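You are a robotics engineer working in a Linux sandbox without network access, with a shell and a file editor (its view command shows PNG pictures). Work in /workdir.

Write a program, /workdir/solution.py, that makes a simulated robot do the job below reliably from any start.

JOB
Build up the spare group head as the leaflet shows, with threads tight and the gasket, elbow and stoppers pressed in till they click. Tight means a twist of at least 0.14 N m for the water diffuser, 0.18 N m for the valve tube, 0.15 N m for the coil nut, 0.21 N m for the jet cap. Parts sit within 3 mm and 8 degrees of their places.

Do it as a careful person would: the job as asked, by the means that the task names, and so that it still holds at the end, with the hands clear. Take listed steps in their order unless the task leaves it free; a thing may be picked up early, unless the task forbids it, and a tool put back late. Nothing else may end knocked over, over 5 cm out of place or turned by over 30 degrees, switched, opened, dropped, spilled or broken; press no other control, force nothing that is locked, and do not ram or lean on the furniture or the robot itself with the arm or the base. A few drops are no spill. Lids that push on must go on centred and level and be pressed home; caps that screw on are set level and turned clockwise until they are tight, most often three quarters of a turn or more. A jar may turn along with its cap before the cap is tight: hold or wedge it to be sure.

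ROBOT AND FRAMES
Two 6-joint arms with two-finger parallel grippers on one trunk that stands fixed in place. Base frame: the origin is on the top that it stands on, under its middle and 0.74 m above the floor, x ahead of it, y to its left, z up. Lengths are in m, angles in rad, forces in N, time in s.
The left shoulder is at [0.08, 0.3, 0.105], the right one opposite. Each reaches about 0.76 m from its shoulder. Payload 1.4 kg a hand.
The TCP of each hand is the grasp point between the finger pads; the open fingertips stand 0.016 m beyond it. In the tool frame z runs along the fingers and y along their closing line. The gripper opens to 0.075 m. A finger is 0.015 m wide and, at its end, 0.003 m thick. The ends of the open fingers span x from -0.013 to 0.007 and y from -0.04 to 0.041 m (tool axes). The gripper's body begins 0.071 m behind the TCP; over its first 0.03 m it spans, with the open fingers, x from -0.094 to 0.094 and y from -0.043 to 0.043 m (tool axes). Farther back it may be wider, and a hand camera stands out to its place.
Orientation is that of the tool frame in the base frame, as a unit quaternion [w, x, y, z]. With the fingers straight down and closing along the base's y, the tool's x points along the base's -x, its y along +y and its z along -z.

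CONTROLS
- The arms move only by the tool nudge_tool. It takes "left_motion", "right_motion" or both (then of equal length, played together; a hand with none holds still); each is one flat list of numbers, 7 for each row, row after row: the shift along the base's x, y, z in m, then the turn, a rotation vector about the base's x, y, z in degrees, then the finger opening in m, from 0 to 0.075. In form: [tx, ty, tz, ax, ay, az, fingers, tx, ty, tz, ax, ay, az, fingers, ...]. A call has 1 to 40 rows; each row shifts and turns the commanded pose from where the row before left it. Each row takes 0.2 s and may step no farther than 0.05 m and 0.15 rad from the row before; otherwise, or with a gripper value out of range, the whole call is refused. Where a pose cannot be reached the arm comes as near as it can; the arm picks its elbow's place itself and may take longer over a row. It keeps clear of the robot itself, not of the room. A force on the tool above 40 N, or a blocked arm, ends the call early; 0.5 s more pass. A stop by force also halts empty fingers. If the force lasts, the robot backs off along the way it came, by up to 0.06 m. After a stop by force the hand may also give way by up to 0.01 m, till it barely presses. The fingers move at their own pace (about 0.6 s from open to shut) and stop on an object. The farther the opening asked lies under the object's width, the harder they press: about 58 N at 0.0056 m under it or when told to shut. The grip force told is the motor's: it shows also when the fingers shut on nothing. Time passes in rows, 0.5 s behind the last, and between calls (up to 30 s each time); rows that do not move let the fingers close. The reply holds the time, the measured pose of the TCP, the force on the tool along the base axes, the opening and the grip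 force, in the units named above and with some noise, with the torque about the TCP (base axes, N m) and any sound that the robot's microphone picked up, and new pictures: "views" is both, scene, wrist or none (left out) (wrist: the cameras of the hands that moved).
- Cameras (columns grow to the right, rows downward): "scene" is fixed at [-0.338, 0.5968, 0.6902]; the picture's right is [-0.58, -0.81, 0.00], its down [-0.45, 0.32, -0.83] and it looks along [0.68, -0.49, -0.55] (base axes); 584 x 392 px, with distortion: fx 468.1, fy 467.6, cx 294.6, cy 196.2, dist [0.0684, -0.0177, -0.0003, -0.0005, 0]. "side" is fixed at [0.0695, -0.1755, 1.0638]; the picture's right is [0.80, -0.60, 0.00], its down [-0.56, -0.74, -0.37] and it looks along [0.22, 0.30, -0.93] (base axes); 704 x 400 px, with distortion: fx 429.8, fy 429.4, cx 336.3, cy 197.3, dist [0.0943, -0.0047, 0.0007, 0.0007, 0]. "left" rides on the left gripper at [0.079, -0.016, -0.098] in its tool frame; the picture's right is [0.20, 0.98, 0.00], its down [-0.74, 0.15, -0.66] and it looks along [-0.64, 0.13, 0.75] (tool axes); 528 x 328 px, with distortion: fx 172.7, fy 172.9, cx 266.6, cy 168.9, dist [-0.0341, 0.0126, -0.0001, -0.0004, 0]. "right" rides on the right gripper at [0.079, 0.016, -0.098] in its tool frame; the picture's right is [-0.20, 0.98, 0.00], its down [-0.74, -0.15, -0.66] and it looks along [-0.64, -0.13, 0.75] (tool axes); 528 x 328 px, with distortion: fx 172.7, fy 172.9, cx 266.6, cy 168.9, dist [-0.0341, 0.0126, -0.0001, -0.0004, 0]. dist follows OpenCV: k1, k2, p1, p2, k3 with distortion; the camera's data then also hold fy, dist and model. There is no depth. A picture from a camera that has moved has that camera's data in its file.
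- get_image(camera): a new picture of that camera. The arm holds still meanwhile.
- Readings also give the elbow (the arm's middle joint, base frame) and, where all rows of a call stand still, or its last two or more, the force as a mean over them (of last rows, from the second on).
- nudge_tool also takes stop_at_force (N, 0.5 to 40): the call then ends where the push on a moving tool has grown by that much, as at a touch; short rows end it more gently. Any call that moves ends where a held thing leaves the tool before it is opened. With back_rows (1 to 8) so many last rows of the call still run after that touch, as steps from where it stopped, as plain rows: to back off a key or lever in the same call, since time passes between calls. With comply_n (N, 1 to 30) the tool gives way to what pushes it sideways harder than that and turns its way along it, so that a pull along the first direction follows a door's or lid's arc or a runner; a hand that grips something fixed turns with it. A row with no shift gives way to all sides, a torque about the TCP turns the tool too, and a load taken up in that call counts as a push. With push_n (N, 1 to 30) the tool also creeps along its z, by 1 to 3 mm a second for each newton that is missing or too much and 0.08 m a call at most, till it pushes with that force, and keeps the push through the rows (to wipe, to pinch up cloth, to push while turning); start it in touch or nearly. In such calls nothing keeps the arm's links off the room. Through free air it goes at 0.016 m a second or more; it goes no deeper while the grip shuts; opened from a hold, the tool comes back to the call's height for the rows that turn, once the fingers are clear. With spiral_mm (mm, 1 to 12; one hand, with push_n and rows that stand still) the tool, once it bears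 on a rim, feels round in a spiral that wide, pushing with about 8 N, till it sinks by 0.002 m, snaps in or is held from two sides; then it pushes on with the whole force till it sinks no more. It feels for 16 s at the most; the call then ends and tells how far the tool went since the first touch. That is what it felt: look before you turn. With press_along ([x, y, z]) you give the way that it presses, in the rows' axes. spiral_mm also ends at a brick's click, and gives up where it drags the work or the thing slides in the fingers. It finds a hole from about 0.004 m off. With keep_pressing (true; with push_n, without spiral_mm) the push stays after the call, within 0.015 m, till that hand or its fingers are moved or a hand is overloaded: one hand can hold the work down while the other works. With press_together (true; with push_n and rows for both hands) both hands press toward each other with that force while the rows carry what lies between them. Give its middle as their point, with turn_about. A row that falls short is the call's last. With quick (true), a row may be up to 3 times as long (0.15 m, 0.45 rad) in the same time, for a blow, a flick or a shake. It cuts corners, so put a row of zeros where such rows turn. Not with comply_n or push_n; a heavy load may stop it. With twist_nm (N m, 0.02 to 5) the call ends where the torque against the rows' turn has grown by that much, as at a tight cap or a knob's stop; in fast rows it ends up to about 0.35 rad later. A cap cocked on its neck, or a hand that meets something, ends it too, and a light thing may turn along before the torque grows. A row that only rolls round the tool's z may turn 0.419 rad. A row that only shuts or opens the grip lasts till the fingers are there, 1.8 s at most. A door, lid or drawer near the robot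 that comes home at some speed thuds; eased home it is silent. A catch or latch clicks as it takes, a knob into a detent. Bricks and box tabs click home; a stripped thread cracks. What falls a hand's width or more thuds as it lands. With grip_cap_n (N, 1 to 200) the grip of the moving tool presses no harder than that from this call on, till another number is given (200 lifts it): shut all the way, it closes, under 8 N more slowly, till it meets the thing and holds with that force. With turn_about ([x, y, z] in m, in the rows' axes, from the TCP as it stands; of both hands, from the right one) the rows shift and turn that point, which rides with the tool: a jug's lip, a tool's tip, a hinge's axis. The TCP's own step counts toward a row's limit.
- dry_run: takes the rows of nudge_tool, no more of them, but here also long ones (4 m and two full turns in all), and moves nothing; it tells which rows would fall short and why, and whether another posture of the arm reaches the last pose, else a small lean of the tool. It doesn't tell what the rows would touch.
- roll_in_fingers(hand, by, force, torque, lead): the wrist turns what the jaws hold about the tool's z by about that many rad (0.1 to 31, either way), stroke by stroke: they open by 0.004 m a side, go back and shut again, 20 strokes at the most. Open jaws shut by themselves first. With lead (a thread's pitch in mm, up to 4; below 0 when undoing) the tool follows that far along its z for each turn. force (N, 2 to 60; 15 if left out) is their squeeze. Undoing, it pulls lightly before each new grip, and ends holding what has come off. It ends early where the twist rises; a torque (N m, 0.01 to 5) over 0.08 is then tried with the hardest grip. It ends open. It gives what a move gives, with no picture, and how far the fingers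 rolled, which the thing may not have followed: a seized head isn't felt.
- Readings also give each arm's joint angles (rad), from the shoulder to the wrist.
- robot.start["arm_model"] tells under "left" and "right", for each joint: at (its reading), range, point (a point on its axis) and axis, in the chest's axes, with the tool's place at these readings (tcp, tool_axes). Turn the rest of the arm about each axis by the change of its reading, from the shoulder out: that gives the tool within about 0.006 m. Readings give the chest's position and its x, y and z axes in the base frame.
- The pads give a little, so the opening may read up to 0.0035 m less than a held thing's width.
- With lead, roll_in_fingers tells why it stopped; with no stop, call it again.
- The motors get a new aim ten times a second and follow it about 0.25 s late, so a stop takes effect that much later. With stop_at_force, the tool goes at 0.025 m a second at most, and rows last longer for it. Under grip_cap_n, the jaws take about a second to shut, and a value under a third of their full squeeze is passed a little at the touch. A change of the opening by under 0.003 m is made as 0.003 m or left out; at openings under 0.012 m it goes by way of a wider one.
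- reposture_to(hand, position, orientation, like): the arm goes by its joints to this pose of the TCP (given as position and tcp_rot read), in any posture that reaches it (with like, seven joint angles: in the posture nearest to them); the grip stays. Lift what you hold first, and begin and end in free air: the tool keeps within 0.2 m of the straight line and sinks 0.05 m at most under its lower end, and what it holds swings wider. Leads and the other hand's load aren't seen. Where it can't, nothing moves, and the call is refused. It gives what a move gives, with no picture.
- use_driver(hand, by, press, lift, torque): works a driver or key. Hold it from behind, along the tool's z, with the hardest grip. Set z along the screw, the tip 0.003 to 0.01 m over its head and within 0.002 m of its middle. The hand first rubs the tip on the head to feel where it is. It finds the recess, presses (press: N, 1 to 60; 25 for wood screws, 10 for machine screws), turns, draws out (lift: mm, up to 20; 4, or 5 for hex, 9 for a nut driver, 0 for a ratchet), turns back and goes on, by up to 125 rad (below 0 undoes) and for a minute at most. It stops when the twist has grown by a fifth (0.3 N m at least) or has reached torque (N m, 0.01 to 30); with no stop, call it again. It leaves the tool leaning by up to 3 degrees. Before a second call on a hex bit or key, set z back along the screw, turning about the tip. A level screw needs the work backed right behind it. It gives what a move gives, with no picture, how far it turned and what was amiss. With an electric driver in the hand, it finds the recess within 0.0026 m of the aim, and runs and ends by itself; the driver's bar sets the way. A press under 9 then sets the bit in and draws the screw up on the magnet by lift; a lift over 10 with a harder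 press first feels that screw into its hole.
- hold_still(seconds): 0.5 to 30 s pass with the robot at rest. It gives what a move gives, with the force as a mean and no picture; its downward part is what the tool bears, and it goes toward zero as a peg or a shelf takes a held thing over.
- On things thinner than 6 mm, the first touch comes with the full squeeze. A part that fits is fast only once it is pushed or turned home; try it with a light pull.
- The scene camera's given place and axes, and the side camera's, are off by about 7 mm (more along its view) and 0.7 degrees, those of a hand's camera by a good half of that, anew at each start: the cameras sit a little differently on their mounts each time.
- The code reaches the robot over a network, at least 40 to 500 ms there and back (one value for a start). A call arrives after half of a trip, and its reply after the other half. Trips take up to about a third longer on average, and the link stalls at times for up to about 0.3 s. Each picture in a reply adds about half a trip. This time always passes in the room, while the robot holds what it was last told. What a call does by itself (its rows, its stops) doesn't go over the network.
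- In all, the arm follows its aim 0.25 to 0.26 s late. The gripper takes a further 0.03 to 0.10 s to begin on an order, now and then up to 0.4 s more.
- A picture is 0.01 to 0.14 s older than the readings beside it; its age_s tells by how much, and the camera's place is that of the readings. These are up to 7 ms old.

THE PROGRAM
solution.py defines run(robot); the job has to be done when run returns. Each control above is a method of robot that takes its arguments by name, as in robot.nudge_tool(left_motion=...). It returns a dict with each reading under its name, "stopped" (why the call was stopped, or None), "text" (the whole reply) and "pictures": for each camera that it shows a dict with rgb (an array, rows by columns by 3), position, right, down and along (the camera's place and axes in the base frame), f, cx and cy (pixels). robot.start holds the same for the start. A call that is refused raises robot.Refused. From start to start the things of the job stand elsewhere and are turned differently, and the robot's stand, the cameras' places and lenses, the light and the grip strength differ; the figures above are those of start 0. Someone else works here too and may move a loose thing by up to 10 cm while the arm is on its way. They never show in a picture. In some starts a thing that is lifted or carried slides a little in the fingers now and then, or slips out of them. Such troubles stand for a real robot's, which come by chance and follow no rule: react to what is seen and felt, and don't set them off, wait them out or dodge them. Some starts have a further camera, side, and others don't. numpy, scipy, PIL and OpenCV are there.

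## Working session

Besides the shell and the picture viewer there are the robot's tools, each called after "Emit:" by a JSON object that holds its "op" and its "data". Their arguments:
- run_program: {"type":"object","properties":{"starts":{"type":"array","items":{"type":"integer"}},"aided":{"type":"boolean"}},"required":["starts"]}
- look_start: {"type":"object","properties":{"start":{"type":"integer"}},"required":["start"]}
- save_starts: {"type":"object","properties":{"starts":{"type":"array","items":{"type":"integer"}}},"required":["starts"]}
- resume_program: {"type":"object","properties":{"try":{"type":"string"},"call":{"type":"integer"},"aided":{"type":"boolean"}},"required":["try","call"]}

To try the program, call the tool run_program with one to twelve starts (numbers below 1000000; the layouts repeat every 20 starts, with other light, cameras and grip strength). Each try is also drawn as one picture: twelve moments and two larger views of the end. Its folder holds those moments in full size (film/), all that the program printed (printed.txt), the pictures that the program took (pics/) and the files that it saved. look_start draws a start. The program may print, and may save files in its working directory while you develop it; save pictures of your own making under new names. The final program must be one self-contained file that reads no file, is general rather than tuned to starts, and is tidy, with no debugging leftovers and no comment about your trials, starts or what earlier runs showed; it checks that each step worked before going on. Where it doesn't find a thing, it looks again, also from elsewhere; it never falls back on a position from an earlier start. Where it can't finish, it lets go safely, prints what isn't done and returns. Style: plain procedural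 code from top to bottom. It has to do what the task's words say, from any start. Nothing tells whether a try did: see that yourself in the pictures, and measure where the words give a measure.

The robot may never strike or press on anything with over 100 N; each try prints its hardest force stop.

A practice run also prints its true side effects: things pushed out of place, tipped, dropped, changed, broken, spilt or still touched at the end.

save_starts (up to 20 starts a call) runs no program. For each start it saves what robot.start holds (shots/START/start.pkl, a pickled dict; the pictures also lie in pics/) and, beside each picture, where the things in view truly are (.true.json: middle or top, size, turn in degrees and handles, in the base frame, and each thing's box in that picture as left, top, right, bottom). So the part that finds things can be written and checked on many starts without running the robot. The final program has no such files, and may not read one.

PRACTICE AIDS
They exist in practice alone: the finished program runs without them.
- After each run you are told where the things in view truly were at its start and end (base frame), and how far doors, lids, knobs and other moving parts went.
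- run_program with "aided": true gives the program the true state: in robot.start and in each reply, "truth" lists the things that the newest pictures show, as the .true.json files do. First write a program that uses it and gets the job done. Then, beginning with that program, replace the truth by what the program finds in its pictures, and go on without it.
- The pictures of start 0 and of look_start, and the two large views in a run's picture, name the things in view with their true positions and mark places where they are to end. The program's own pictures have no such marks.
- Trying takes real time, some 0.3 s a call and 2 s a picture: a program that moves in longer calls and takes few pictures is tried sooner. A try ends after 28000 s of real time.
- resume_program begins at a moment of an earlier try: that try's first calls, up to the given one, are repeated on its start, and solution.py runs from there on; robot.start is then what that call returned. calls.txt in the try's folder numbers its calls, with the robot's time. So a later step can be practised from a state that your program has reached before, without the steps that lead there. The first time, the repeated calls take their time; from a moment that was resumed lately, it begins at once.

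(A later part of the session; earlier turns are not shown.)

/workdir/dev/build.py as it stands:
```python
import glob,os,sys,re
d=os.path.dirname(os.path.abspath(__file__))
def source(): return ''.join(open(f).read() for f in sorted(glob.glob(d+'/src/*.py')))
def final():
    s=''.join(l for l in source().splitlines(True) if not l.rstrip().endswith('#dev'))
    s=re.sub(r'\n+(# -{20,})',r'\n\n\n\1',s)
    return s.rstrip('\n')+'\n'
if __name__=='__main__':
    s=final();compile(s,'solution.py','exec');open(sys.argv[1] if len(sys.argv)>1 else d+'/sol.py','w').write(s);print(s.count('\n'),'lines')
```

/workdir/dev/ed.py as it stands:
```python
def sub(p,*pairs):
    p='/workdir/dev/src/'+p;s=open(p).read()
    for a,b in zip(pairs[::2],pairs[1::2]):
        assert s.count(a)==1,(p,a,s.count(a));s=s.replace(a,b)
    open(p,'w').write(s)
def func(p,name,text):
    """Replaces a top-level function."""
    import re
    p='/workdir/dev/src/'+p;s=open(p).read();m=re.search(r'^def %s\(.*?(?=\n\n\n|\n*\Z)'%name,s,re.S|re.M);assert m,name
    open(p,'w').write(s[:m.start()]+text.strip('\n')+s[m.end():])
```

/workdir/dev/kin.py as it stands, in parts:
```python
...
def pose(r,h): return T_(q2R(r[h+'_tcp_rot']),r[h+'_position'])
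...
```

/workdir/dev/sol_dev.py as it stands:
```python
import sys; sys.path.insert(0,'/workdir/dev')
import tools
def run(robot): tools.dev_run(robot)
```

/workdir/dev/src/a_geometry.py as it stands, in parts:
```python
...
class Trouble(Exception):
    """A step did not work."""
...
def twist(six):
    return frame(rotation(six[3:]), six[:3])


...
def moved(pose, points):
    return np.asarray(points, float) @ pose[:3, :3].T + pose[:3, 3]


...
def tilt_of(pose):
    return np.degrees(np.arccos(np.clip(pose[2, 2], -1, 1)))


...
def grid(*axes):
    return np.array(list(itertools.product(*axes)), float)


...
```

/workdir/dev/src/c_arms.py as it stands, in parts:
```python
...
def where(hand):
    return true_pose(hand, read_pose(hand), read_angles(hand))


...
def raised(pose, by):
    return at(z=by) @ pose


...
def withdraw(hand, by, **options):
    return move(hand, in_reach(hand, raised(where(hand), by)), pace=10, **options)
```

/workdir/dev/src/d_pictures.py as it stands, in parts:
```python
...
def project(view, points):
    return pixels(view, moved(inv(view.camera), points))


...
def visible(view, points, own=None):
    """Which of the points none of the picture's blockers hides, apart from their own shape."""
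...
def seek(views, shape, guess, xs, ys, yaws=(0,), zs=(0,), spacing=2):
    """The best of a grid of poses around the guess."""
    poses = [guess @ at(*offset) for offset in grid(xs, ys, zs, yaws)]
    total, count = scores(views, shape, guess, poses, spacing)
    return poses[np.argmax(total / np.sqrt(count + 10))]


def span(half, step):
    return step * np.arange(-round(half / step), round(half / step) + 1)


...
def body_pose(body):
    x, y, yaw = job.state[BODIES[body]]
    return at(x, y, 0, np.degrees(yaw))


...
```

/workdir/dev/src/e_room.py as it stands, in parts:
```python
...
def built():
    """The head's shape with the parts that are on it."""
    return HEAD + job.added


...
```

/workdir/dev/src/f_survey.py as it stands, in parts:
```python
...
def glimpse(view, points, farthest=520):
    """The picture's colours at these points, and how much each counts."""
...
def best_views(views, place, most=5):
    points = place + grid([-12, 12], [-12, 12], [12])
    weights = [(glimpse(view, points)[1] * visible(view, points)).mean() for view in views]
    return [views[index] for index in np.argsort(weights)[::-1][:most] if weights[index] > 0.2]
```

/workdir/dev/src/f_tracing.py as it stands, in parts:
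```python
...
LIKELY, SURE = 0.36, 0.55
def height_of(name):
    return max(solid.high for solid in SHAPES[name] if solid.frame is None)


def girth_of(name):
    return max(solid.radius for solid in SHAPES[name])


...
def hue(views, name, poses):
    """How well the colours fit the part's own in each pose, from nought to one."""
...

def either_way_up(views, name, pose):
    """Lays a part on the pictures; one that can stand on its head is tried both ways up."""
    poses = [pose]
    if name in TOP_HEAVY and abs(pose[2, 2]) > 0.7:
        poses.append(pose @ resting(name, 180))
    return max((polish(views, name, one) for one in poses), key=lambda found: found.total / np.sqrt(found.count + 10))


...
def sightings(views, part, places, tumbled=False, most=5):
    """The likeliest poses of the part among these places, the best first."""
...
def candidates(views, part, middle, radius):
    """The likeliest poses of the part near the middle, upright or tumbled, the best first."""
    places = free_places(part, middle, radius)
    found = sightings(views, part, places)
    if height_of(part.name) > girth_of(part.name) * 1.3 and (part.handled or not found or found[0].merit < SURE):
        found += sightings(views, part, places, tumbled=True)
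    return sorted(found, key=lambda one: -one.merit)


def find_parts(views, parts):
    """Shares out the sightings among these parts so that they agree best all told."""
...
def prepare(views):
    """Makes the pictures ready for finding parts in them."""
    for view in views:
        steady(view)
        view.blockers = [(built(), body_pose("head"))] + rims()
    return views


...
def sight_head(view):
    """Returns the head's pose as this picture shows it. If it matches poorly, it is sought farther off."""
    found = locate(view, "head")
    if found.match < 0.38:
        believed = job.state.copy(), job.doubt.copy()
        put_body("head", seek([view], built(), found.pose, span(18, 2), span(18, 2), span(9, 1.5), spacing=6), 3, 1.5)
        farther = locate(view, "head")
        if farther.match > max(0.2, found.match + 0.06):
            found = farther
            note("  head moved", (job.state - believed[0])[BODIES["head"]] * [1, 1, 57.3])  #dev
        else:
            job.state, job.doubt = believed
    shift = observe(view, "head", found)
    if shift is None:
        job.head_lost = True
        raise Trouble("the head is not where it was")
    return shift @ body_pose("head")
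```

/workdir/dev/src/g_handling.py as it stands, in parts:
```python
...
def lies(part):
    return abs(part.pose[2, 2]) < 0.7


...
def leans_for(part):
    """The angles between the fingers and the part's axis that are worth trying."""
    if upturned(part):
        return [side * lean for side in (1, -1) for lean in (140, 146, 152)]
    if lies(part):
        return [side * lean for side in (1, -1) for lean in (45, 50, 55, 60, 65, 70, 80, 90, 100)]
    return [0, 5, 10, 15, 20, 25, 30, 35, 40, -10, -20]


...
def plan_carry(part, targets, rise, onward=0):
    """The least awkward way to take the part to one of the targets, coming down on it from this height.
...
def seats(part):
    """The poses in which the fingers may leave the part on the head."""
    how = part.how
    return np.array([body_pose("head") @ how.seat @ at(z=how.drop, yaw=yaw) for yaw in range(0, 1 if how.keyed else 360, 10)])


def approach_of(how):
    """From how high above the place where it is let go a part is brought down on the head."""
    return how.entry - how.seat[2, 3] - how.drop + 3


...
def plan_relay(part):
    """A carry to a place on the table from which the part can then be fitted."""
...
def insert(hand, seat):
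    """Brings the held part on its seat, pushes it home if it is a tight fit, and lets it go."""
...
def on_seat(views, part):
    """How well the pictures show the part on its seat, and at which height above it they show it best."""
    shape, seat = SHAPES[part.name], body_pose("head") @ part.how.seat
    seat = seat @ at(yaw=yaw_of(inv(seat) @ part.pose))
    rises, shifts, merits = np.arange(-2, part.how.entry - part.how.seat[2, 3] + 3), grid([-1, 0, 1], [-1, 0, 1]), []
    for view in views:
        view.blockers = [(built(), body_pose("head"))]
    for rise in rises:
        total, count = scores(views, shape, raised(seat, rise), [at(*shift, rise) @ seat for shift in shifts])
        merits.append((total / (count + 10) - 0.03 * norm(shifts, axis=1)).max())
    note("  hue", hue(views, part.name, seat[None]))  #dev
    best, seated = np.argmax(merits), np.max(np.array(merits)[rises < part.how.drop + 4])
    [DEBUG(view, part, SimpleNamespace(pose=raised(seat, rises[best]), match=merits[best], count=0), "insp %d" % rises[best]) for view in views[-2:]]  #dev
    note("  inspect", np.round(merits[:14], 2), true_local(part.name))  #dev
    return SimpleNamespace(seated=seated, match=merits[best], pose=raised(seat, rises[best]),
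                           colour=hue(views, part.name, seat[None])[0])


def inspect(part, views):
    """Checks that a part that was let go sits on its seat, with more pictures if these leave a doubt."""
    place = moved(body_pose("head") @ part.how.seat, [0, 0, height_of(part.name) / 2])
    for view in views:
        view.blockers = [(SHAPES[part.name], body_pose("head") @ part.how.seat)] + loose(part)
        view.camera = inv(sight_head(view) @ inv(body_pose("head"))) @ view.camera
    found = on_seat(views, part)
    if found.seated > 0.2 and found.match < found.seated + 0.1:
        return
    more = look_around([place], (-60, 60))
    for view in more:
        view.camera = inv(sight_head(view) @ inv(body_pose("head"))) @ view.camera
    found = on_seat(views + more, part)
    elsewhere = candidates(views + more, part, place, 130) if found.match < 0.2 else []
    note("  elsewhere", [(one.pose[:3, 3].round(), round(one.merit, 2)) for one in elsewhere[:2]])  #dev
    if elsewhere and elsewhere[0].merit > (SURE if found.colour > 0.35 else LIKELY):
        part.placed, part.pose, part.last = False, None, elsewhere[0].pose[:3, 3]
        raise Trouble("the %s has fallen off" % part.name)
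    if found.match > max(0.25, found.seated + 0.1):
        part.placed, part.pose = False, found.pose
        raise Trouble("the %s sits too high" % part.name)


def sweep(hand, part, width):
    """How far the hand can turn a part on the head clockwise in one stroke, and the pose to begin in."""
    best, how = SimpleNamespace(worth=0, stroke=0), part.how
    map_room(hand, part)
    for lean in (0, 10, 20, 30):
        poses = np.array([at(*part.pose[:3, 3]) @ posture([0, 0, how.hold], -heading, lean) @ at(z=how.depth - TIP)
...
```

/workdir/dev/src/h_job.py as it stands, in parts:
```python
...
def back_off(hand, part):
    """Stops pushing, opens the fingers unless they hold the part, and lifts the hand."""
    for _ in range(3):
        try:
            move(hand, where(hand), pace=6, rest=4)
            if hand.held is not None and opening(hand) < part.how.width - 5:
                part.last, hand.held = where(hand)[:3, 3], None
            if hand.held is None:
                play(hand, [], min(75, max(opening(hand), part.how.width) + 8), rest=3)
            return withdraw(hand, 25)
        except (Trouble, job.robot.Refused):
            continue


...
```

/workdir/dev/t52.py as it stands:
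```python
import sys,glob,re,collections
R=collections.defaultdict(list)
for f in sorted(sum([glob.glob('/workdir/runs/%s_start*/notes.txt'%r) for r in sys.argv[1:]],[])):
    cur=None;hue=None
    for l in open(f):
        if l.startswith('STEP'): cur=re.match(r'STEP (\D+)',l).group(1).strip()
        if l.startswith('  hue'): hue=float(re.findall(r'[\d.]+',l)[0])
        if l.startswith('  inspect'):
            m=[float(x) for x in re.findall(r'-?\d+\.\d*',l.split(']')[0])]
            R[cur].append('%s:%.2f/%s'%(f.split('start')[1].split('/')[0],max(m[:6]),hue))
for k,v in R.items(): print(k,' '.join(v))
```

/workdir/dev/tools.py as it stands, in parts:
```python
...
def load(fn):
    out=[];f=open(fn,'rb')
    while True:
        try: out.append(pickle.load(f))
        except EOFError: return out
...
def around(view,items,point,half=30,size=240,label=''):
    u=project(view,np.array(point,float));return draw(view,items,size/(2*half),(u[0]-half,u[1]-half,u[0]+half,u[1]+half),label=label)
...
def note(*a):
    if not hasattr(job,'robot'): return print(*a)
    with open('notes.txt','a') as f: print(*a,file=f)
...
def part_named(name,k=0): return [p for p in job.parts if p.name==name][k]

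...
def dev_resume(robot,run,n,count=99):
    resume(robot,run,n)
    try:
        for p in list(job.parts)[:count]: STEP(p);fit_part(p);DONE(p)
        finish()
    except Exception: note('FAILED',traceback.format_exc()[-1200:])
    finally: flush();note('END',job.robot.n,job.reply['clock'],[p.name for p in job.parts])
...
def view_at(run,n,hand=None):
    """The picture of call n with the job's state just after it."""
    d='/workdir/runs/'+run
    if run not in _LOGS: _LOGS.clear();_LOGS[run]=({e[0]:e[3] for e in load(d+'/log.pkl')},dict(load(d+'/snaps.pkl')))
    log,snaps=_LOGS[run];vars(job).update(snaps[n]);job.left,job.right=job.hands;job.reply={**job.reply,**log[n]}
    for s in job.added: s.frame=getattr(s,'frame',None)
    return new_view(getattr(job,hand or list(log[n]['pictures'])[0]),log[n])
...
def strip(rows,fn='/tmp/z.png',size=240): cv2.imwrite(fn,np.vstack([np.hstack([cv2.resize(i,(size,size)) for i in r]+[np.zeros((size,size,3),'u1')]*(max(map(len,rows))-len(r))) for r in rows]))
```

```bash
cd /workdir; python - <<'EOF'
import sys; sys.path.insert(0,'/workdir/dev')
from ed import *
sub('f_tracing.py','seek([view], built(), found.pose, span(18, 2)','seek([view], built(), body_pose("head"), span(18, 2)')
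EOF
python dev/t52.py 044 045 046 049
```

```text
shower cup 10:0.51/0.77 11:0.44/0.77 12:0.47/0.78 13:0.45/0.71 14:0.43/0.74 6:0.42/0.75 35:0.49/0.77 36:0.47/0.77 37:0.50/0.79 38:0.41/0.76 39:0.43/0.77 43:0.45/0.75 36:0.47/0.78 37:0.50/0.79 39:0.41/0.78 42:0.41/0.77 43:0.47/0.78 45:0.43/0.78 49:0.48/0.79
flow jet 10:0.10/0.04 10:0.14/0.57 11:0.22/0.29 12:0.21/0.03 13:0.14/0.55 13:0.16/0.79 14:0.20/0.79 14:0.20/0.81 6:0.11/0.73 6:0.14/0.56 35:0.14/0.07 35:0.18/0.62 36:0.04/0.66 36:0.20/0.57 37:0.23/0.51 38:0.10/0.27 38:0.19/0.7 39:0.15/0.03 39:0.13/0.24 43:0.18/0.74 43:0.19/0.87 36:0.18/0.7 36:0.19/0.87 37:0.18/0.64 37:0.19/0.84 39:0.26/0.64 42:0.21/0.16 43:0.18/0.75 43:0.21/0.89 45:0.17/0.6 45:0.24/0.83 49:0.12/0.59 49:0.19/0.54
jet strainer 10:0.25/0.8 11:0.41/0.75 12:0.48/0.7 13:0.23/0.77 14:0.23/0.74 6:0.23/0.78 35:0.22/0.73 36:0.13/0.79 36:0.30/0.9 37:0.22/0.58 38:0.10/0.77 38:0.29/0.89 39:0.35/0.77 43:0.20/0.74 43:0.30/0.9 36:0.18/0.79 36:0.27/0.91 39:0.11/0.64 39:0.05/0.35 42:0.29/0.71 43:0.19/0.68 43:0.30/0.87 45:0.30/0.7 49:0.26/0.15
copper ring 10:0.34/0.06 11:0.41/0.16 12:0.00/0.0 12:0.33/0.25 12:0.33/0.09 13:0.43/0.28 14:0.35/0.29 6:0.39/0.17 35:0.38/0.21 36:0.35/0.32 37:0.38/0.32 38:0.34/0.33 39:0.34/0.43 43:0.32/0.43 36:0.36/0.39 39:0.37/0.32 42:0.27/0.33 43:0.34/0.45 45:0.39/0.11 49:0.33/0.34
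valve seal 10:0.59/0.71 11:0.54/0.67 12:0.57/0.72 13:0.58/0.65 14:0.54/0.68 6:0.59/0.66 35:0.51/0.63 36:0.66/0.69 37:0.49/0.68 38:0.53/0.71 43:0.55/0.68 36:0.61/0.71 39:0.52/0.66 42:0.54/0.64 43:0.55/0.68 45:0.58/0.64 49:0.58/0.56
valve plunger 10:0.06/0.79 10:0.15/0.91 11:0.21/0.77 12:0.25/0.78 13:0.17/0.78 13:0.22/0.89 14:0.19/0.78 14:0.15/0.86 6:0.13/0.69 6:0.22/0.84 35:0.12/0.8 35:0.21/0.85 36:0.17/0.78 36:0.25/0.88 37:0.20/0.75 38:0.20/0.79 38:0.19/0.91 43:0.17/0.77 43:0.13/0.89 36:0.14/0.77 36:0.26/0.9 39:0.25/0.79 42:0.08/0.77 42:0.09/0.88 43:0.12/0.76 43:0.12/0.89 45:0.13/0.77 45:0.22/0.87 49:0.04/0.69 49:0.09/0.86
solenoid coil 10:0.49/0.5 11:0.48/0.67 12:0.46/0.57 13:0.48/0.47 14:0.50/0.53 6:0.46/0.65 35:0.43/0.67 36:0.43/0.73 38:0.46/0.49 43:0.45/0.55 36:0.43/0.71 39:0.52/0.54 42:0.44/0.69 43:0.48/0.5 45:0.52/0.52 49:0.60/0.5
coil washer 10:0.55/0.75 11:0.59/0.69 12:0.60/0.71 13:0.55/0.59 14:0.55/0.69 6:0.54/0.49 35:0.56/0.71 36:0.56/0.6 38:0.55/0.67 43:0.61/0.48 36:0.61/0.61 39:0.56/0.74 43:0.61/0.5 45:0.54/0.71 49:0.59/0.74
jet cap 12:0.00/0.0 12:0.17/0.44 39:0.00/0.0 39:0.20/0.44
coil nut 43:0.00/0.0 43:0.17/0.56
```

```bash
cd /workdir; awk "/STEP flow jet/{f=1;print;next} /^STEP/{f=0} f" runs/046_start39/notes.txt | grep -v "  low [0-9]" | cut -c1-170 | tail -14;  awk "/STEP jet strainer/{f=1;print;next} /^STEP/{f=0} f" runs/049_start39/notes.txt | grep -v "  low [0-9]" | cut -c1-170 | tail -16
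```

```text
  held up 180 [4.4 5.3 3.9] lag 7.0 <67.8 -17.6 z41-67 y32 t34>
  open 182 <73.4 -38.7 z8-24 y12 t90>
   obs head m0.22 n666 [ 0.3 -1.3 -0.2 -0.  -0.2  0.7] chi 3
  hue [0.03]
  insp 1 m0.15 n0 err [-20.7 -36.7  36. ] yaw -84 tilt 0.0/90
  inspect [ 0.08  0.07  0.07  0.15  0.15  0.08  0.06  0.03  0.06  0.08  0.07  0.09  0.04 -0.02] <73.4 -38.7 z8-24 y12 t90>
   obs head m0.50 n833 [-2.2  1.  -0.2  0.3 -0.  -0.2] chi 5
   obs head m0.44 n747 [-0.9  0.6 -0.5 -0.1 -0.  -0.5] chi 3
  hue [0.24]
  insp 2 m0.13 n0 err [-20.4 -36.9  37. ] yaw -84 tilt 0.0/90
  insp 2 m0.13 n0 err [-20.4 -36.9  37. ] yaw -84 tilt 0.0/90
  inspect [ 0.09  0.06  0.08  0.13  0.13  0.09  0.04  0.02  0.02  0.02  0.01  0.02  0.02 -0.02] <73.4 -38.7 z8-24 y12 t90>
  elsewhere [(array([174., 168.,  14.]), np.float64(0.51)), (array([171., 156.,  31.]), np.float64(0.5))]
DONE flow jet <73.4 -38.7 z8-24 y12 t90>
  held up 238 [ 2.4 -0.2  8.9] lag 6.0 <60.7 -12.7 z55-78 y57 t2>
  held up 239 [1.8 0.7 8.6] lag 5.8 <62.0 -13.1 z55-77 y57 t1>
  held up 242 [2.5 5.4 1.9] lag 7.1 <64.2 -17.6 z48-71 y57 t4>
  open 244 <69.8 -38.3 z8-28 y8 t89>
   obs head m0.29 n851 [ 0.   1.7 -0.2  0.2 -0.1  0.7] chi 9
  hue [0.64]
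  insp -2 m0.11 n0 err [-11.6 -23.7  39. ] yaw -104 tilt 0.0/89
  inspect [ 0.11  0.1   0.08  0.07  0.03  0.01 -0.01  0.   -0.   -0.02 -0.04 -0.05 -0.05 -0.04] <69.8 -38.3 z7-28 y8 t89>
   obs head m0.30 n824 [-0.2  6.7  1.7  0.8  0.1  1. ] chi 28
   obs head m0.25 n605 [ 1.7  4.6 -0.8  1.  -0.2  1.3] chi 27
  hue [0.35]
  insp 1 m0.05 n0 err [-13.2 -24.2  42. ] yaw -104 tilt 0.0/89
  insp 1 m0.05 n0 err [-13.2 -24.2  42. ] yaw -104 tilt 0.0/89
  inspect [0.03 0.04 0.05 0.05 0.04 0.02 0.02 0.02 0.02 0.02 0.02 0.03 0.03 0.03] <69.8 -38.3 z7-28 y8 t89>
  elsewhere [(array([166., 148.,   9.]), np.float64(0.47)), (array([189., 127.,  16.]), np.float64(0.45))]
DONE jet strainer <69.8 -38.3 z7-28 y8 t89>
```

```bash
cd /workdir; cat > /tmp/e.py <<'EOF'
import sys; sys.path.insert(0,'/workdir/dev')
from ed import *
sub('g_handling.py','''    return SimpleNamespace(seated=seated, match=merits[best], pose=raised(seat, rises[best]),
                           colour=hue(views, part.name, seat[None])[0])''','''    return SimpleNamespace(seated=seated, match=merits[best], pose=raised(seat, rises[best]),
                           merit=seated + 0.35 * hue(views, part.name, seat[None])[0])''',
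'if found.seated > 0.2 and found.match < found.seated + 0.1:','if found.seated > 0.2 and found.merit > LIKELY and found.match < found.seated + 0.1:',
'''    elsewhere = candidates(views + more, part, place, 130) if found.match < 0.2 else []
    note("  elsewhere", [(one.pose[:3, 3].round(), round(one.merit, 2)) for one in elsewhere[:2]])  #dev
    if elsewhere and elsewhere[0].merit > (SURE if found.colour > 0.35 else LIKELY):
        part.placed, part.pose, part.last = False, None, elsewhere[0].pose[:3, 3]
        raise Trouble("the %s has fallen off" % part.name)
    if found.match > max(0.25, found.seated + 0.1):
        part.placed, part.pose = False, found.pose
        raise Trouble("the %s sits too high" % part.name)
''','''    if found.match > max(0.25, found.seated + 0.1):
        part.placed, part.pose = False, found.pose
        raise Trouble("the %s sits too high" % part.name)
    elsewhere = candidates(views + more, part, place, 130)[:1] if found.match < 0.2 else []
    note("  elsewhere", round(found.merit, 2), [(one.pose[:3, 3].round(), round(one.merit, 2)) for one in elsewhere])  #dev
    if found.merit < 0.27 or any(one.merit > SURE for one in elsewhere):
        part.placed, part.pose = False, None
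        part.last = next((one.pose[:3, 3] for one in elsewhere if one.merit > LIKELY), place)
        raise Trouble("the %s has fallen off" % part.name)
''')
sub('h_job.py','return withdraw(hand, 25)','return withdraw(hand, np.clip(200 - where(hand)[2, 3], 0, 25))')
sub('f_tracing.py','''def either_way_up(views, name, pose):
    """Lays a part on the pictures; one that can stand on its head is tried both ways up."""
    poses = [pose]
''','''def dark_end_first(views, name, pose):
    """The pose of a lying pin or sleeve, turned end for end if need be so that its darker end is its foot."""
    ends, darkness = moved(pose, [[0, 0, 0], [0, 0, height_of(name)]]), 0
    for view in views:
        colours, weight = glimpse(view, ends[:, None] + grid([-1, 1], [-1, 1], [-1, 1]))
        dark = 0.5 - np.median(colours.mean(2), axis=1) / np.median(view.image[view.free])
        facing = (view.camera[:3, 3] - ends) @ pose[:3, 2] * [-1, 1] / norm(view.camera[:3, 3] - ends, axis=1)
        darkness += (dark * np.maximum(facing - 0.15, 0) * (weight.min(1) > 0) * visible(view, ends)) @ [1, -1]
        note("    ends", dark.round(2), facing.round(2), weight.min(1).round(1), visible(view, ends))  #dev
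    return pose if darkness >= 0 else pose @ at(z=height_of(name)) @ twist([0, 0, 0, np.pi, 0, 0])


def either_way_up(views, name, pose):
    """Lays a part on the pictures; one that can stand on its head is tried both ways up."""
    poses = [pose]
''')
EOF
python /tmp/e.py; cat > dev/t58.py <<'EOF'
import sys; sys.path.insert(0,'/workdir/dev')
from tools import *
run='049_start37'
log=load('/workdir/runs/'+run+'/log.pkl')
ns=[e[0] for e in log if 240<e[0]<256 and e[3]['pictures']]
views=[view_at(run,n) for n in ns];print(ns)
for v in views: v.hand=getattr(job,v.hand.name)
job.ground,job.bare=pickle.load(open('/workdir/runs/'+run+'/ground.pkl','rb'))
views=prepare(views);part=part_named('jet strainer')
for f in candidates(views,part,np.array([370,-90,0]),40)[:3]:
    print(f.pose[:3,3].round(),f.pose[:3,2].round(2),round(f.merit,2));P=dark_end_first(best_views(views,f.pose[:3,3]),part.name,f.pose);print(' ->',P[:3,3].round())
f=candidates(views,part,np.array([370,-90,0]),40)[0];P=dark_end_first(best_views(views,f.pose[:3,3]),part.name,f.pose)
strip([[around(v,[(SHAPES[part.name],P),project(v,P[None,:3,3])],P[:3,3],24,240) for v in views[:6]]])
part.pose=P
import time;t=time.time();pl=plan_carry(part,seats(part),approach_of(part.how)+8);print(pl.cost,time.time()-t)
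if pl.cost<99: print(pl.hand.name,180-tilt_of(pl.hold),(P@pl.hold).round(2))
t=time.time();pl=plan_relay(part);print(pl.cost,pl.hand.name,180-tilt_of(pl.hold),time.time()-t)
EOF
python dev/t58.py
```

```text
[243, 244, 245, 246, 247, 248, 249, 250, 251, 252, 253, 254]
[388. -89.   7.] [-1.   -0.07 -0.  ] 0.5
    ends [-0.68  0.23] [-0.57  0.49] [2.1 2.5] [ True False]
    ends [-0.66  0.12] [-0.57  0.49] [2.1 2.5] [ True False]
    ends [-0.57 -0.6 ] [-0.33  0.23] [1.8 1.9] [ True  True]
    ends [-0.67 -0.66] [-0.12  0.01] [1.7 1.7] [ True  True]
    ends [-0.52 -0.79] [-0.11  0.01] [1.6 1.7] [ True  True]
 -> [388. -89.   7.]
[366. -91.   7.] [ 1.    0.06 -0.  ] 0.49
    ends [-0.59 -0.56] [ 0.23 -0.33] [1.9 1.8] [ True  True]
    ends [ 0.07 -0.5 ] [ 0.67 -0.72] [1.9 1.5] [ True  True]
    ends [ 0.23 -0.64] [ 0.49 -0.57] [2.5 2.1] [False  True]
    ends [-0.   -0.68] [ 0.49 -0.57] [2.5 2.1] [False  True]
    ends [-0.66 -0.66] [ 0.01 -0.12] [1.7 1.6] [ True  True]
 -> [388. -89.   7.]
[365. -68.   8.] [ 0.5  -0.86 -0.  ] 0.41
    ends [-0.49 -0.64] [-0.45  0.37] [1.5 1.6] [ True  True]
    ends [-0.48 -0.72] [-0.45  0.36] [1.4 1.6] [ True  True]
    ends [-0.45 -0.55] [-0.48  0.4 ] [1.4 1.6] [ True  True]
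    ends [-0.24 -0.79] [ 0.58 -0.66] [3.  2.4] [False False]
    ends [-0.58 -0.83] [-0.19  0.09] [1.8 1.8] [ True  True]
 -> [365. -68.   8.]
    ends [-0.68  0.23] [-0.57  0.49] [2.1 2.5] [ True False]
    ends [-0.66  0.12] [-0.57  0.49] [2.1 2.5] [ True False]
    ends [-0.57 -0.6 ] [-0.33  0.23] [1.8 1.9] [ True  True]
    ends [-0.67 -0.66] [-0.12  0.01] [1.7 1.7] [ True  True]
    ends [-0.52 -0.79] [-0.11  0.01] [1.6 1.7] [ True  True]
41.30021223941569 1.2904706001281738
right 50.0 [[ -0.78  -0.07   0.63 362.79]
 [  0.13   0.96   0.25 -93.69]
 [ -0.62   0.28  -0.74  16.97]
 [  0.     0.     0.     1.  ]]
44.32502040540568 right 70.00000000000001 9.015814542770386
```

View /tmp/z.png

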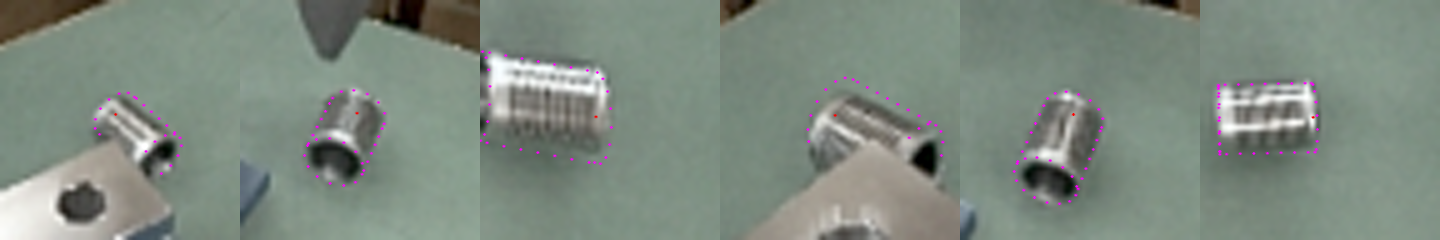

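```bash
cd /workdir; cat > /tmp/e.py <<'EOF'
import sys; sys.path.insert(0,'/workdir/dev')
from ed import *
func('f_tracing.py','dark_end_first','''
def dark_end_first(views, name, pose):
    """The pose of a lying pin or sleeve, turned end for end if need be so that its darker end is its foot."""
    height, darkness = height_of(name), 0
    for view, (z, way) in itertools.product(views, ((0, -1), (height, 1))):
        points = moved(pose, grid(*[span(0.4, 0.2) * girth_of(name)] * 2, [z]))
        (colours, weight), sight = glimpse(view, points), view.camera[:3, 3] - points[0]
        seen, facing = (weight > 0) & visible(view, points), way * pose[:3, 2] @ sight / norm(sight)
        if seen.mean() > 0.5 and facing > 0.3:
            shade = np.percentile(colours[seen].mean(1), 30) / np.median(view.image[view.free])
            darkness += way * (min(shade, 1) - 0.7) * facing
            note("    end", z, round(shade, 2), round(facing, 2))  #dev
    return pose if darkness >= 0 else pose @ at(z=height) @ twist([0, 0, 0, np.pi, 0, 0])
''')
EOF
python /tmp/e.py; python dev/t58.py
```

```text
[243, 244, 245, 246, 247, 248, 249, 250, 251, 252, 253, 254]
[388. -89.   7.] [-1.   -0.07 -0.  ] 0.5
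 -> [388. -89.   7.]
[366. -91.   7.] [ 1.    0.06 -0.  ] 0.49
    end 0 0.39 0.68
 -> [366. -91.   7.]
[365. -68.   8.] [ 0.5  -0.86 -0.  ] 0.41
    end 22 0.99 0.37
    end 22 0.94 0.37
    end 22 0.9 0.4
 -> [365. -68.   8.]
41.30021223941569 1.324234962463379
right 50.0 [[ -0.78  -0.07   0.63 362.79]
 [  0.13   0.96   0.25 -93.69]
 [ -0.62   0.28  -0.74  16.97]
 [  0.     0.     0.     1.  ]]
44.32502040540568 right 70.00000000000001 9.780346393585205
```

```bash
cd /workdir; cat > /tmp/e.py <<'EOF'
import sys; sys.path.insert(0,'/workdir/dev')
from ed import *
sub('f_tracing.py','''        found += sightings(views, part, places, tumbled=True)
''','''        found += sightings(views, part, places, tumbled=True)
    for one in found:
        if lies(one) and len(SHAPES[part.name]) == 1:
            one.pose = dark_end_first(views, part.name, one.pose)
''')
EOF
python /tmp/e.py; python dev/t58.py | tail -9; cat > solution.py <<'EOF'
import sys; sys.path.insert(0,'/workdir/dev')
import tools
def run(robot): tools.dev_resume(robot,'049_start39',150,4)
EOF
```

```text
    end 22 0.93 0.31
    end 22 1.02 0.42
    end 22 0.84 0.44
    end 22 1.06 0.52
    end 22 0.83 0.47
    end 22 0.99 0.42
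    end 22 0.83 0.44
    end 0 0.39 0.68
inf 1.1656813621520996Traceback (most recent call last):
  File "/workdir/dev/t58.py", line 17, in <module>
    t=time.time();pl=plan_relay(part);print(pl.cost,pl.hand.name,180-tilt_of(pl.hold),time.time()-t)
                     ~~~~~~~~~~^^^^^^
  File "/workdir/dev/src/g_handling.py", line 121, in plan_relay
    raise Trouble("neither arm can bring the %s to the head" % part.name)
tools.Trouble: neither arm can bring the jet strainer to the head
```

Emit:
{"op": "resume_program", "data": {"try": "049_start39", "call": 150, "aided": true}}

```text
start 39: the program ran to its end; ended at 644 s after 170 calls; force stops 0; side effects: none; picture: runs/050_start39/film.png
truly, at the start (base frame, m): spare group head middle [0.223, 0.086, 0.028], turned 149.0 degrees; shower cup middle [0.25, 0.425, 0.016], turned -87.0 degrees; valve seal middle [0.244, 0.348, 0.02], turned -87.0 degrees; valve plunger middle [0.261, 0.501, 0.014], turned 60.0 degrees; solenoid coil middle [0.356, 0.319, 0.024], turned -87.0 degrees; coil washer middle [0.246, -0.117, 0.019], turned -90.0 degrees; flow jet middle [0.232, -0.277, 0.012], turned 174.0 degrees; jet strainer middle [0.287, -0.218, 0.017], turned 151.0 degrees; copper ring middle [0.356, -0.18, 0.019], turned -90.0 degrees; water diffuser middle [0.25, 0.291, 0.012], turned -87.0 degrees; blue gasket middle [0.34, 0.426, 0.01], turned -87.0 degrees; valve tube middle [0.305, 0.291, 0.041], turned -87.0 degrees; coil nut middle [0.301, -0.117, 0.011], turned -90.0 degrees; drain elbow middle [0.358, -0.117, 0.017], turned -90.0 degrees; jet cap middle [0.282, -0.345, 0.013], turned 12.0 degrees; red stopper middle [0.327, -0.294, 0.016], turned -173.0 degrees
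truly, at the end (base frame, m): spare group head middle [0.223, 0.086, 0.028], turned 149.0 degrees; shower cup middle [0.285, 0.048, 0.05], turned -169.0 degrees; valve seal middle [0.244, 0.348, 0.02], turned -87.0 degrees; valve plunger middle [0.261, 0.501, 0.014], turned 60.0 degrees; solenoid coil middle [0.356, 0.319, 0.024], turned -87.0 degrees; coil washer middle [0.246, -0.121, 0.019], turned -89.0 degrees; flow jet middle [0.168, 0.12, 0.051], turned -150.0 degrees; jet strainer middle [0.168, 0.12, 0.059], turned -170.0 degrees; copper ring middle [0.169, 0.119, 0.049], turned -68.0 degrees; water diffuser middle [0.284, 0.048, 0.05], turned -139.0 degrees; blue gasket middle [0.284, 0.048, 0.046], turned 162.0 degrees; valve tube middle [0.305, 0.291, 0.041], turned -87.0 degrees; coil nut middle [0.301, -0.12, 0.011], turned -89.0 degrees; drain elbow middle [0.358, -0.119, 0.017], turned -89.0 degrees; jet cap middle [0.168, 0.119, 0.063], turned 103.0 degrees; red stopper middle [0.33, -0.296, 0.016], turned -171.0 degrees
```

```bash
cd /workdir; cat solution.py; ls runs | tail -3; grep -v "  low [0-9]" runs/050_start39/notes.txt | grep -E "^(STEP|TROUBLE|FAILED|DONE|END|  open|  held up|  tight after|  head moved| plan|  #)" | cut -c1-170
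```

```text
import sys; sys.path.insert(0,'/workdir/dev')
import tools
def run(robot): tools.dev_resume(robot,'049_start39',150,4)
049_start45
049_start49
050_start39
STEP flow jet 150 clock 315.1 22:07:24
 plan 150 right cost 31.9 lean 65 direct
  held up 175 [-0.4  0.8  7.1] lag 6.3 <63.3 -0.5 z44-66 y55 t0>
  held up 177 [-0.3  0.5  3.8] lag 6.9 <64.1 0.0 z40-63 y58 t3>
  held up 178 [-0.4  1.9  3.2] lag 6.4 <63.8 -1.3 z40-62 y62 t0>
  held up 179 [-0.8  0.7  3.9] lag 7.0 <63.3 -0.5 z40-63 y64 t3>
  held up 180 [0.1 0.1 4. ] lag 7.1 <64.1 0.0 z40-64 y65 t6>
  open 182 1.3 <63.3 -0.5 z40-62 y62 t0>
  open 188 7.8 <63.3 -0.5 z40-62 y63 t0>
DONE flow jet <63.3 -0.5 z40-62 y63 t0>
STEP jet strainer 189 clock 401.9 22:09:00
 plan 189 right cost 2.3 lean 10 direct
  held up 212 [ 0.1 -0.1  7.1] lag 7.9 <62.9 -1.8 z55-77 y60 t1>
  held up 215 [-0.5 -0.6  0.3] lag 8.0 <63.8 -1.3 z48-70 y60 t0>
  open 217 8.0 <63.3 -0.5 z48-70 y60 t0>
DONE jet strainer <63.3 -0.5 z48-70 y60 t0>
STEP copper ring 218 clock 450.8 22:09:47
 plan 218 right cost 4.0 lean 0 direct
  held up 235 [ 0.4  0.4 19.4] lag 4.7 <63.8 -1.3 z67-70 y160 t1>
  held up 240 [0.3 0.8 9.4] lag 4.8 <63.8 -1.3 z57-59 y160 t1>
  held up 242 [0.6 1.2 7. ] lag 5.0 <63.5 -2.7 z55-57 y160 t1>
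  open 245 7.8 <62.9 -1.8 z48-58 y159 t16>
DONE copper ring <63.3 -0.5 z48-50 y145 t0>
STEP jet cap 260 clock 524.2 22:11:08
 plan 260 right cost 2.3 lean 10 direct
  held up 281 [ 0.2 -2.   2.6] lag 7.7 <64.1 0.0 z54-80 y-40 t0>
  open 283 7.8 <64.1 0.0 z54-80 y-40 t0>
  #311 nudge_tool: stopped in row 22 (right hand): the torque grew by the amount asked; the commanded pose is now the measured one
  tight after 1013
DONE jet cap <64.1 0.0 z50-76 y-46 t0>
END 320 643.5 ['valve seal', 'valve plunger', 'valve tube', 'solenoid coil', 'coil washer', 'coil nut', 'drain elbow', 'red stopper', 'red stopper']
```

```bash
cd /workdir; python - <<'EOF'
import sys; sys.path.insert(0,'/workdir/dev')
from ed import *
sub('g_handling.py','(45, 50, 55, 60, 65, 70, 80, 90, 100)]','(45, 50, 55, 60, 65, 70, 80, 90, 100, 115, 130)]')
EOF
python dev/t58.py | grep -v "end " | tail -9; cat > solution.py <<'EOF'
import sys; sys.path.insert(0,'/workdir/dev')
import tools
def run(robot): tools.dev_resume(robot,'049_start37',242,2)
EOF
sed -n 238,244p runs/049_start37/calls.txt | cut -c1-120
```

```text
[243, 244, 245, 246, 247, 248, 249, 250, 251, 252, 253, 254]
[366. -91.   7.] [1.   0.07 0.  ] 0.5
 -> [366. -91.   7.]
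[366. -91.   7.] [ 1.    0.06 -0.  ] 0.49
 -> [366. -91.   7.]
[365. -68.   8.] [ 0.5  -0.86 -0.  ] 0.41
 -> [365. -68.   8.]
inf 1.4658937454223633
43.945515585653695 right 115.0 8.001416206359863
238 506.8 s nudge_tool
239 512.2 s nudge_tool
240 514.1 s nudge_tool
241 515.8 s nudge_tool
242 517.4 s nudge_tool
243 520.8 s nudge_tool
244 524.4 s nudge_tool
```

Emit:
{"op": "resume_program", "data": {"try": "049_start37", "call": 242, "aided": true}}

```text
start 37: the program ran to its end; ended at 1181 s after 189 calls; force stops 0; side effects: none; picture: runs/051_start37/film.png
truly, at the start (base frame, m): spare group head middle [0.225, -0.005, 0.028], turned 0.0 degrees; shower cup middle [0.253, 0.287, 0.016], turned -90.0 degrees; valve seal middle [0.243, 0.21, 0.02], turned -90.0 degrees; valve plunger middle [0.352, 0.217, 0.02], turned -175.0 degrees; solenoid coil middle [0.354, 0.175, 0.024], turned -90.0 degrees; coil washer middle [0.246, -0.267, 0.019], turned -90.0 degrees; flow jet middle [0.321, -0.41, 0.017], turned -136.0 degrees; jet strainer middle [0.278, -0.359, 0.017], turned -163.0 degrees; copper ring middle [0.356, -0.33, 0.019], turned -90.0 degrees; water diffuser middle [0.246, 0.153, 0.012], turned -90.0 degrees; blue gasket middle [0.343, 0.283, 0.01], turned -90.0 degrees; valve tube middle [0.301, 0.15, 0.041], turned -90.0 degrees; coil nut middle [0.301, -0.267, 0.011], turned -90.0 degrees; drain elbow middle [0.358, -0.267, 0.017], turned -90.0 degrees; jet cap middle [0.352, -0.483, 0.013], turned -77.0 degrees; red stopper middle [0.281, -0.49, 0.01], turned -29.0 degrees
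truly, at the end (base frame, m): spare group head middle [0.225, -0.005, 0.028], turned 0.0 degrees; shower cup middle [0.153, -0.005, 0.05], turned -152.0 degrees; valve seal middle [0.243, 0.21, 0.02], turned -90.0 degrees; valve plunger middle [0.352, 0.217, 0.02], turned -175.0 degrees; solenoid coil middle [0.354, 0.175, 0.024], turned -90.0 degrees; coil washer middle [0.246, -0.267, 0.019], turned -90.0 degrees; flow jet middle [0.289, -0.005, 0.051], turned -3.0 degrees; water diffuser middle [0.153, -0.005, 0.05], turned -150.0 degrees; blue gasket middle [0.153, -0.005, 0.046], turned 147.0 degrees; valve tube middle [0.301, 0.15, 0.041], turned -90.0 degrees; coil nut middle [0.301, -0.267, 0.011], turned -90.0 degrees; drain elbow middle [0.358, -0.267, 0.017], turned -90.0 degrees; jet cap middle [0.352, -0.483, 0.013], turned -77.0 degrees; red stopper middle [0.281, -0.49, 0.01], turned -29.0 degrees; red stopper middle [0.267, -0.442, 0.016], turned -170.0 degrees; orange t-shirt middle [0.313, 0.504, 0.036], its own corners (two of the hem, then the upper outer ends) [[0.258, 0.422, 0.006], [0.25, 0.588, 0.013], [0.286, 0.555, 0.015], [0.309, 0.473, 0.005]], the middle of its top edge [0.322, 0.564, 0.009], 19% lying open
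```

```bash
cd /workdir; grep -v "  low [0-9]" runs/051_start37/notes.txt | grep -vE "^   obs|^    end" | cut -c1-170 | head -90
```

```text
STEP jet strainer 242 clock 517.4 22:49:31
  candidate [366. -93.   8.] 0.50 <150.0 -67.0 z-2-18 y99 t90>
  candidate [366. -93.   8.] 0.49 <150.0 -67.0 z-2-18 y99 t90>
  candidate [366. -91.   7.] 0.52 <150.0 -67.0 z-2-18 y99 t90>
  candidate [398. 142.  14.] 0.37 <150.0 -67.0 z-2-18 y99 t90>
  candidate [ 374. -289.   14.] 0.33 <150.0 -67.0 z-2-18 y99 t90>
  candidate [399. 146.  14.] 0.37 <150.0 -67.0 z-2-18 y99 t90>
  candidate [365. -91.   7.] 0.51 <150.0 -67.0 z-2-18 y99 t90>
  candidate [393. 166.  14.] 0.26 <150.0 -67.0 z-2-18 y99 t90>
  candidate [401. 172.  14.] 0.25 <150.0 -67.0 z-2-18 y99 t90>
  found jet strainer [377. -90.   7.] tilt 90 merit 0.52
 plan 311 right cost 44.0 lean 115 [ 215.1  -179.79    7.33]
  pick m0.30 n72 err [ -0.3 -16.8  -0.5] yaw -93 tilt 90.0/90
  feel m0.47 n86 err [ -2.  -16.6   0.4] yaw -92 tilt 90.0/90
  feel m0.44 n82 err [ -2.  -16.5   1.1] yaw -93 tilt 90.0/90
  gripped 332 14.7 20.6 [-0.8  0.7 -1.4]
  low m0.32 n30 err [ -0.9 -17.3   1.1] yaw -93 tilt 90.2/90
  held [1.5 0. ]:0.32 m0.28 n30 err [ -1.5 -16.7   1.6] yaw -94 tilt 90.3/90
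  held [2. 0.]:0.25 m0.19 n30 err [ -4.3 -11.7   3.8] yaw -91 tilt 89.6/89
  open 343 20.0 <6.0 -158.0 z-2-18 y120 t90>
  candidate [ 217. -180.    8.] 0.56 <6.0 -158.0 z-2-18 y120 t90>
  found jet strainer [ 227. -175.    8.] tilt 90 merit 0.56
 plan 347 right cost 29.0 lean 60 direct
  pick m0.29 n61 err [ -3.7 -11.1   0.2] yaw -91 tilt 90.0/90
  feel m0.28 n74 err [-6.2 -7.   2.5] yaw -95 tilt 90.0/90
  feel m0.31 n76 err [-6.1 -7.9  2.8] yaw -92 tilt 90.0/90
  gripped 369 14.7 20.4 [-1.8  3.7 -0.8]
  low m0.22 n51 err [ -3.8 -10.6   2.9] yaw 91 tilt 90.0/90
  held [0. 0.]:0.32 m0.32 n51 err [ -3.1 -10.7   3.1] yaw 92 tilt 90.1/90
  held [-1.5 -0. ]:0.25 m0.23 n51 err [  2.7 -16.1   3.9] yaw 11 tilt 0.5/2
  held [-1.5 -0. ]:0.20 m0.18 n51 err [  2.2 -15.5   2.8] yaw 11 tilt 0.2/3
  over 377 <67.0 0.0 z66-89 y36 t3>
  held up 381 [ 1.6  2.  14.9] lag 9.0 <67.0 3.0 z62-85 y36 t3>
  held up 385 [-0.3  0.5  0.7] lag 6.5 <65.0 1.0 z48-72 y35 t5>
  open 387 8.0 <64.0 0.0 z48-70 y35 t0>
  hue [0.71]
  insp 0 m0.27 n0 err [  4.9 -12.5   0. ] yaw 13 tilt 0.0/0
  inspect [0.08 0.12 0.27 0.22 0.04 0.02 0.03 0.14 0.   0.18 0.06 0.08 0.09 0.03] <64.0 0.0 z48-70 y35 t0>
DONE jet strainer <64.0 0.0 z48-70 y35 t0>
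STEP copper ring 388 clock 1084.5 22:59:34
 plan 388 right cost 5.5 lean 0 direct
  pick m0.61 n109 err [-11.3 -16.8  -0.6] yaw 90 tilt 0.0/0
  gripped 398 29.0 25.4 [ 0.4 -0.5 -0.2]
  low m0.51 n103 err [-10.9 -16.8  -0.8] yaw 90 tilt 0.4/0
  held [ 0. -0.]:0.55 m0.55 n103 err [-10.8 -16.9  -0.6] yaw 90 tilt 0.6/0
  held [-0.5 -0. ]:0.47 m0.44 n103 err [  5.3 -12.5   1.4] yaw 90 tilt 0.2/2
  held [0. 0.]:0.44 m0.44 n103 err [  5.4 -12.9   1.3] yaw 90 tilt 0.2/2
  over 406 <64.0 1.0 z71-75 y48 t2>
  held up 411 [ 0.8  1.  16.7] lag 4.5 <65.0 1.0 z63-67 y48 t2>
  held up 415 [-0.3  1.   9. ] lag 4.3 <64.0 1.0 z56-59 y48 t1>
  tilts [ 0.23  0.18  0.16  0.2   0.26  0.27  0.26  0.35  0.28  0.26  0.16  0.02  0.02  0.02 -0.01] <64.0 1.0 z56-59 y48 t1>
  open 418 7.7 <64.0 2.0 z46-61 y45 t18>
  centre 423 0 29.0 <64.0 0.0 z46-60 y47 t16>
  centre 428 90 29.0 <64.0 0.0 z48-50 y48 t0>
  centred <64.0 0.0 z48-50 y48 t0>
  hue [0.41]
  insp -1 m0.35 n0 err [  4.9 -12.4  -0.7] yaw -50 tilt 0.0/0
  inspect [0.   0.35 0.32 0.34 0.33 0.27 0.23 0.19 0.17 0.14 0.14 0.13 0.12 0.1 ] <64.0 0.0 z48-50 y48 t0>
DONE copper ring <64.0 0.0 z48-50 y48 t0>
END 431 1181.1 ['jet cap', 'valve seal', 'valve plunger', 'valve tube', 'solenoid coil', 'coil washer', 'coil nut', 'drain elbow', 'red stopper', 'red stopper']
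```

```bash
cd /workdir; cp dev/sol_dev.py solution.py; python dev/build.py
```

```text
2167 lines
```

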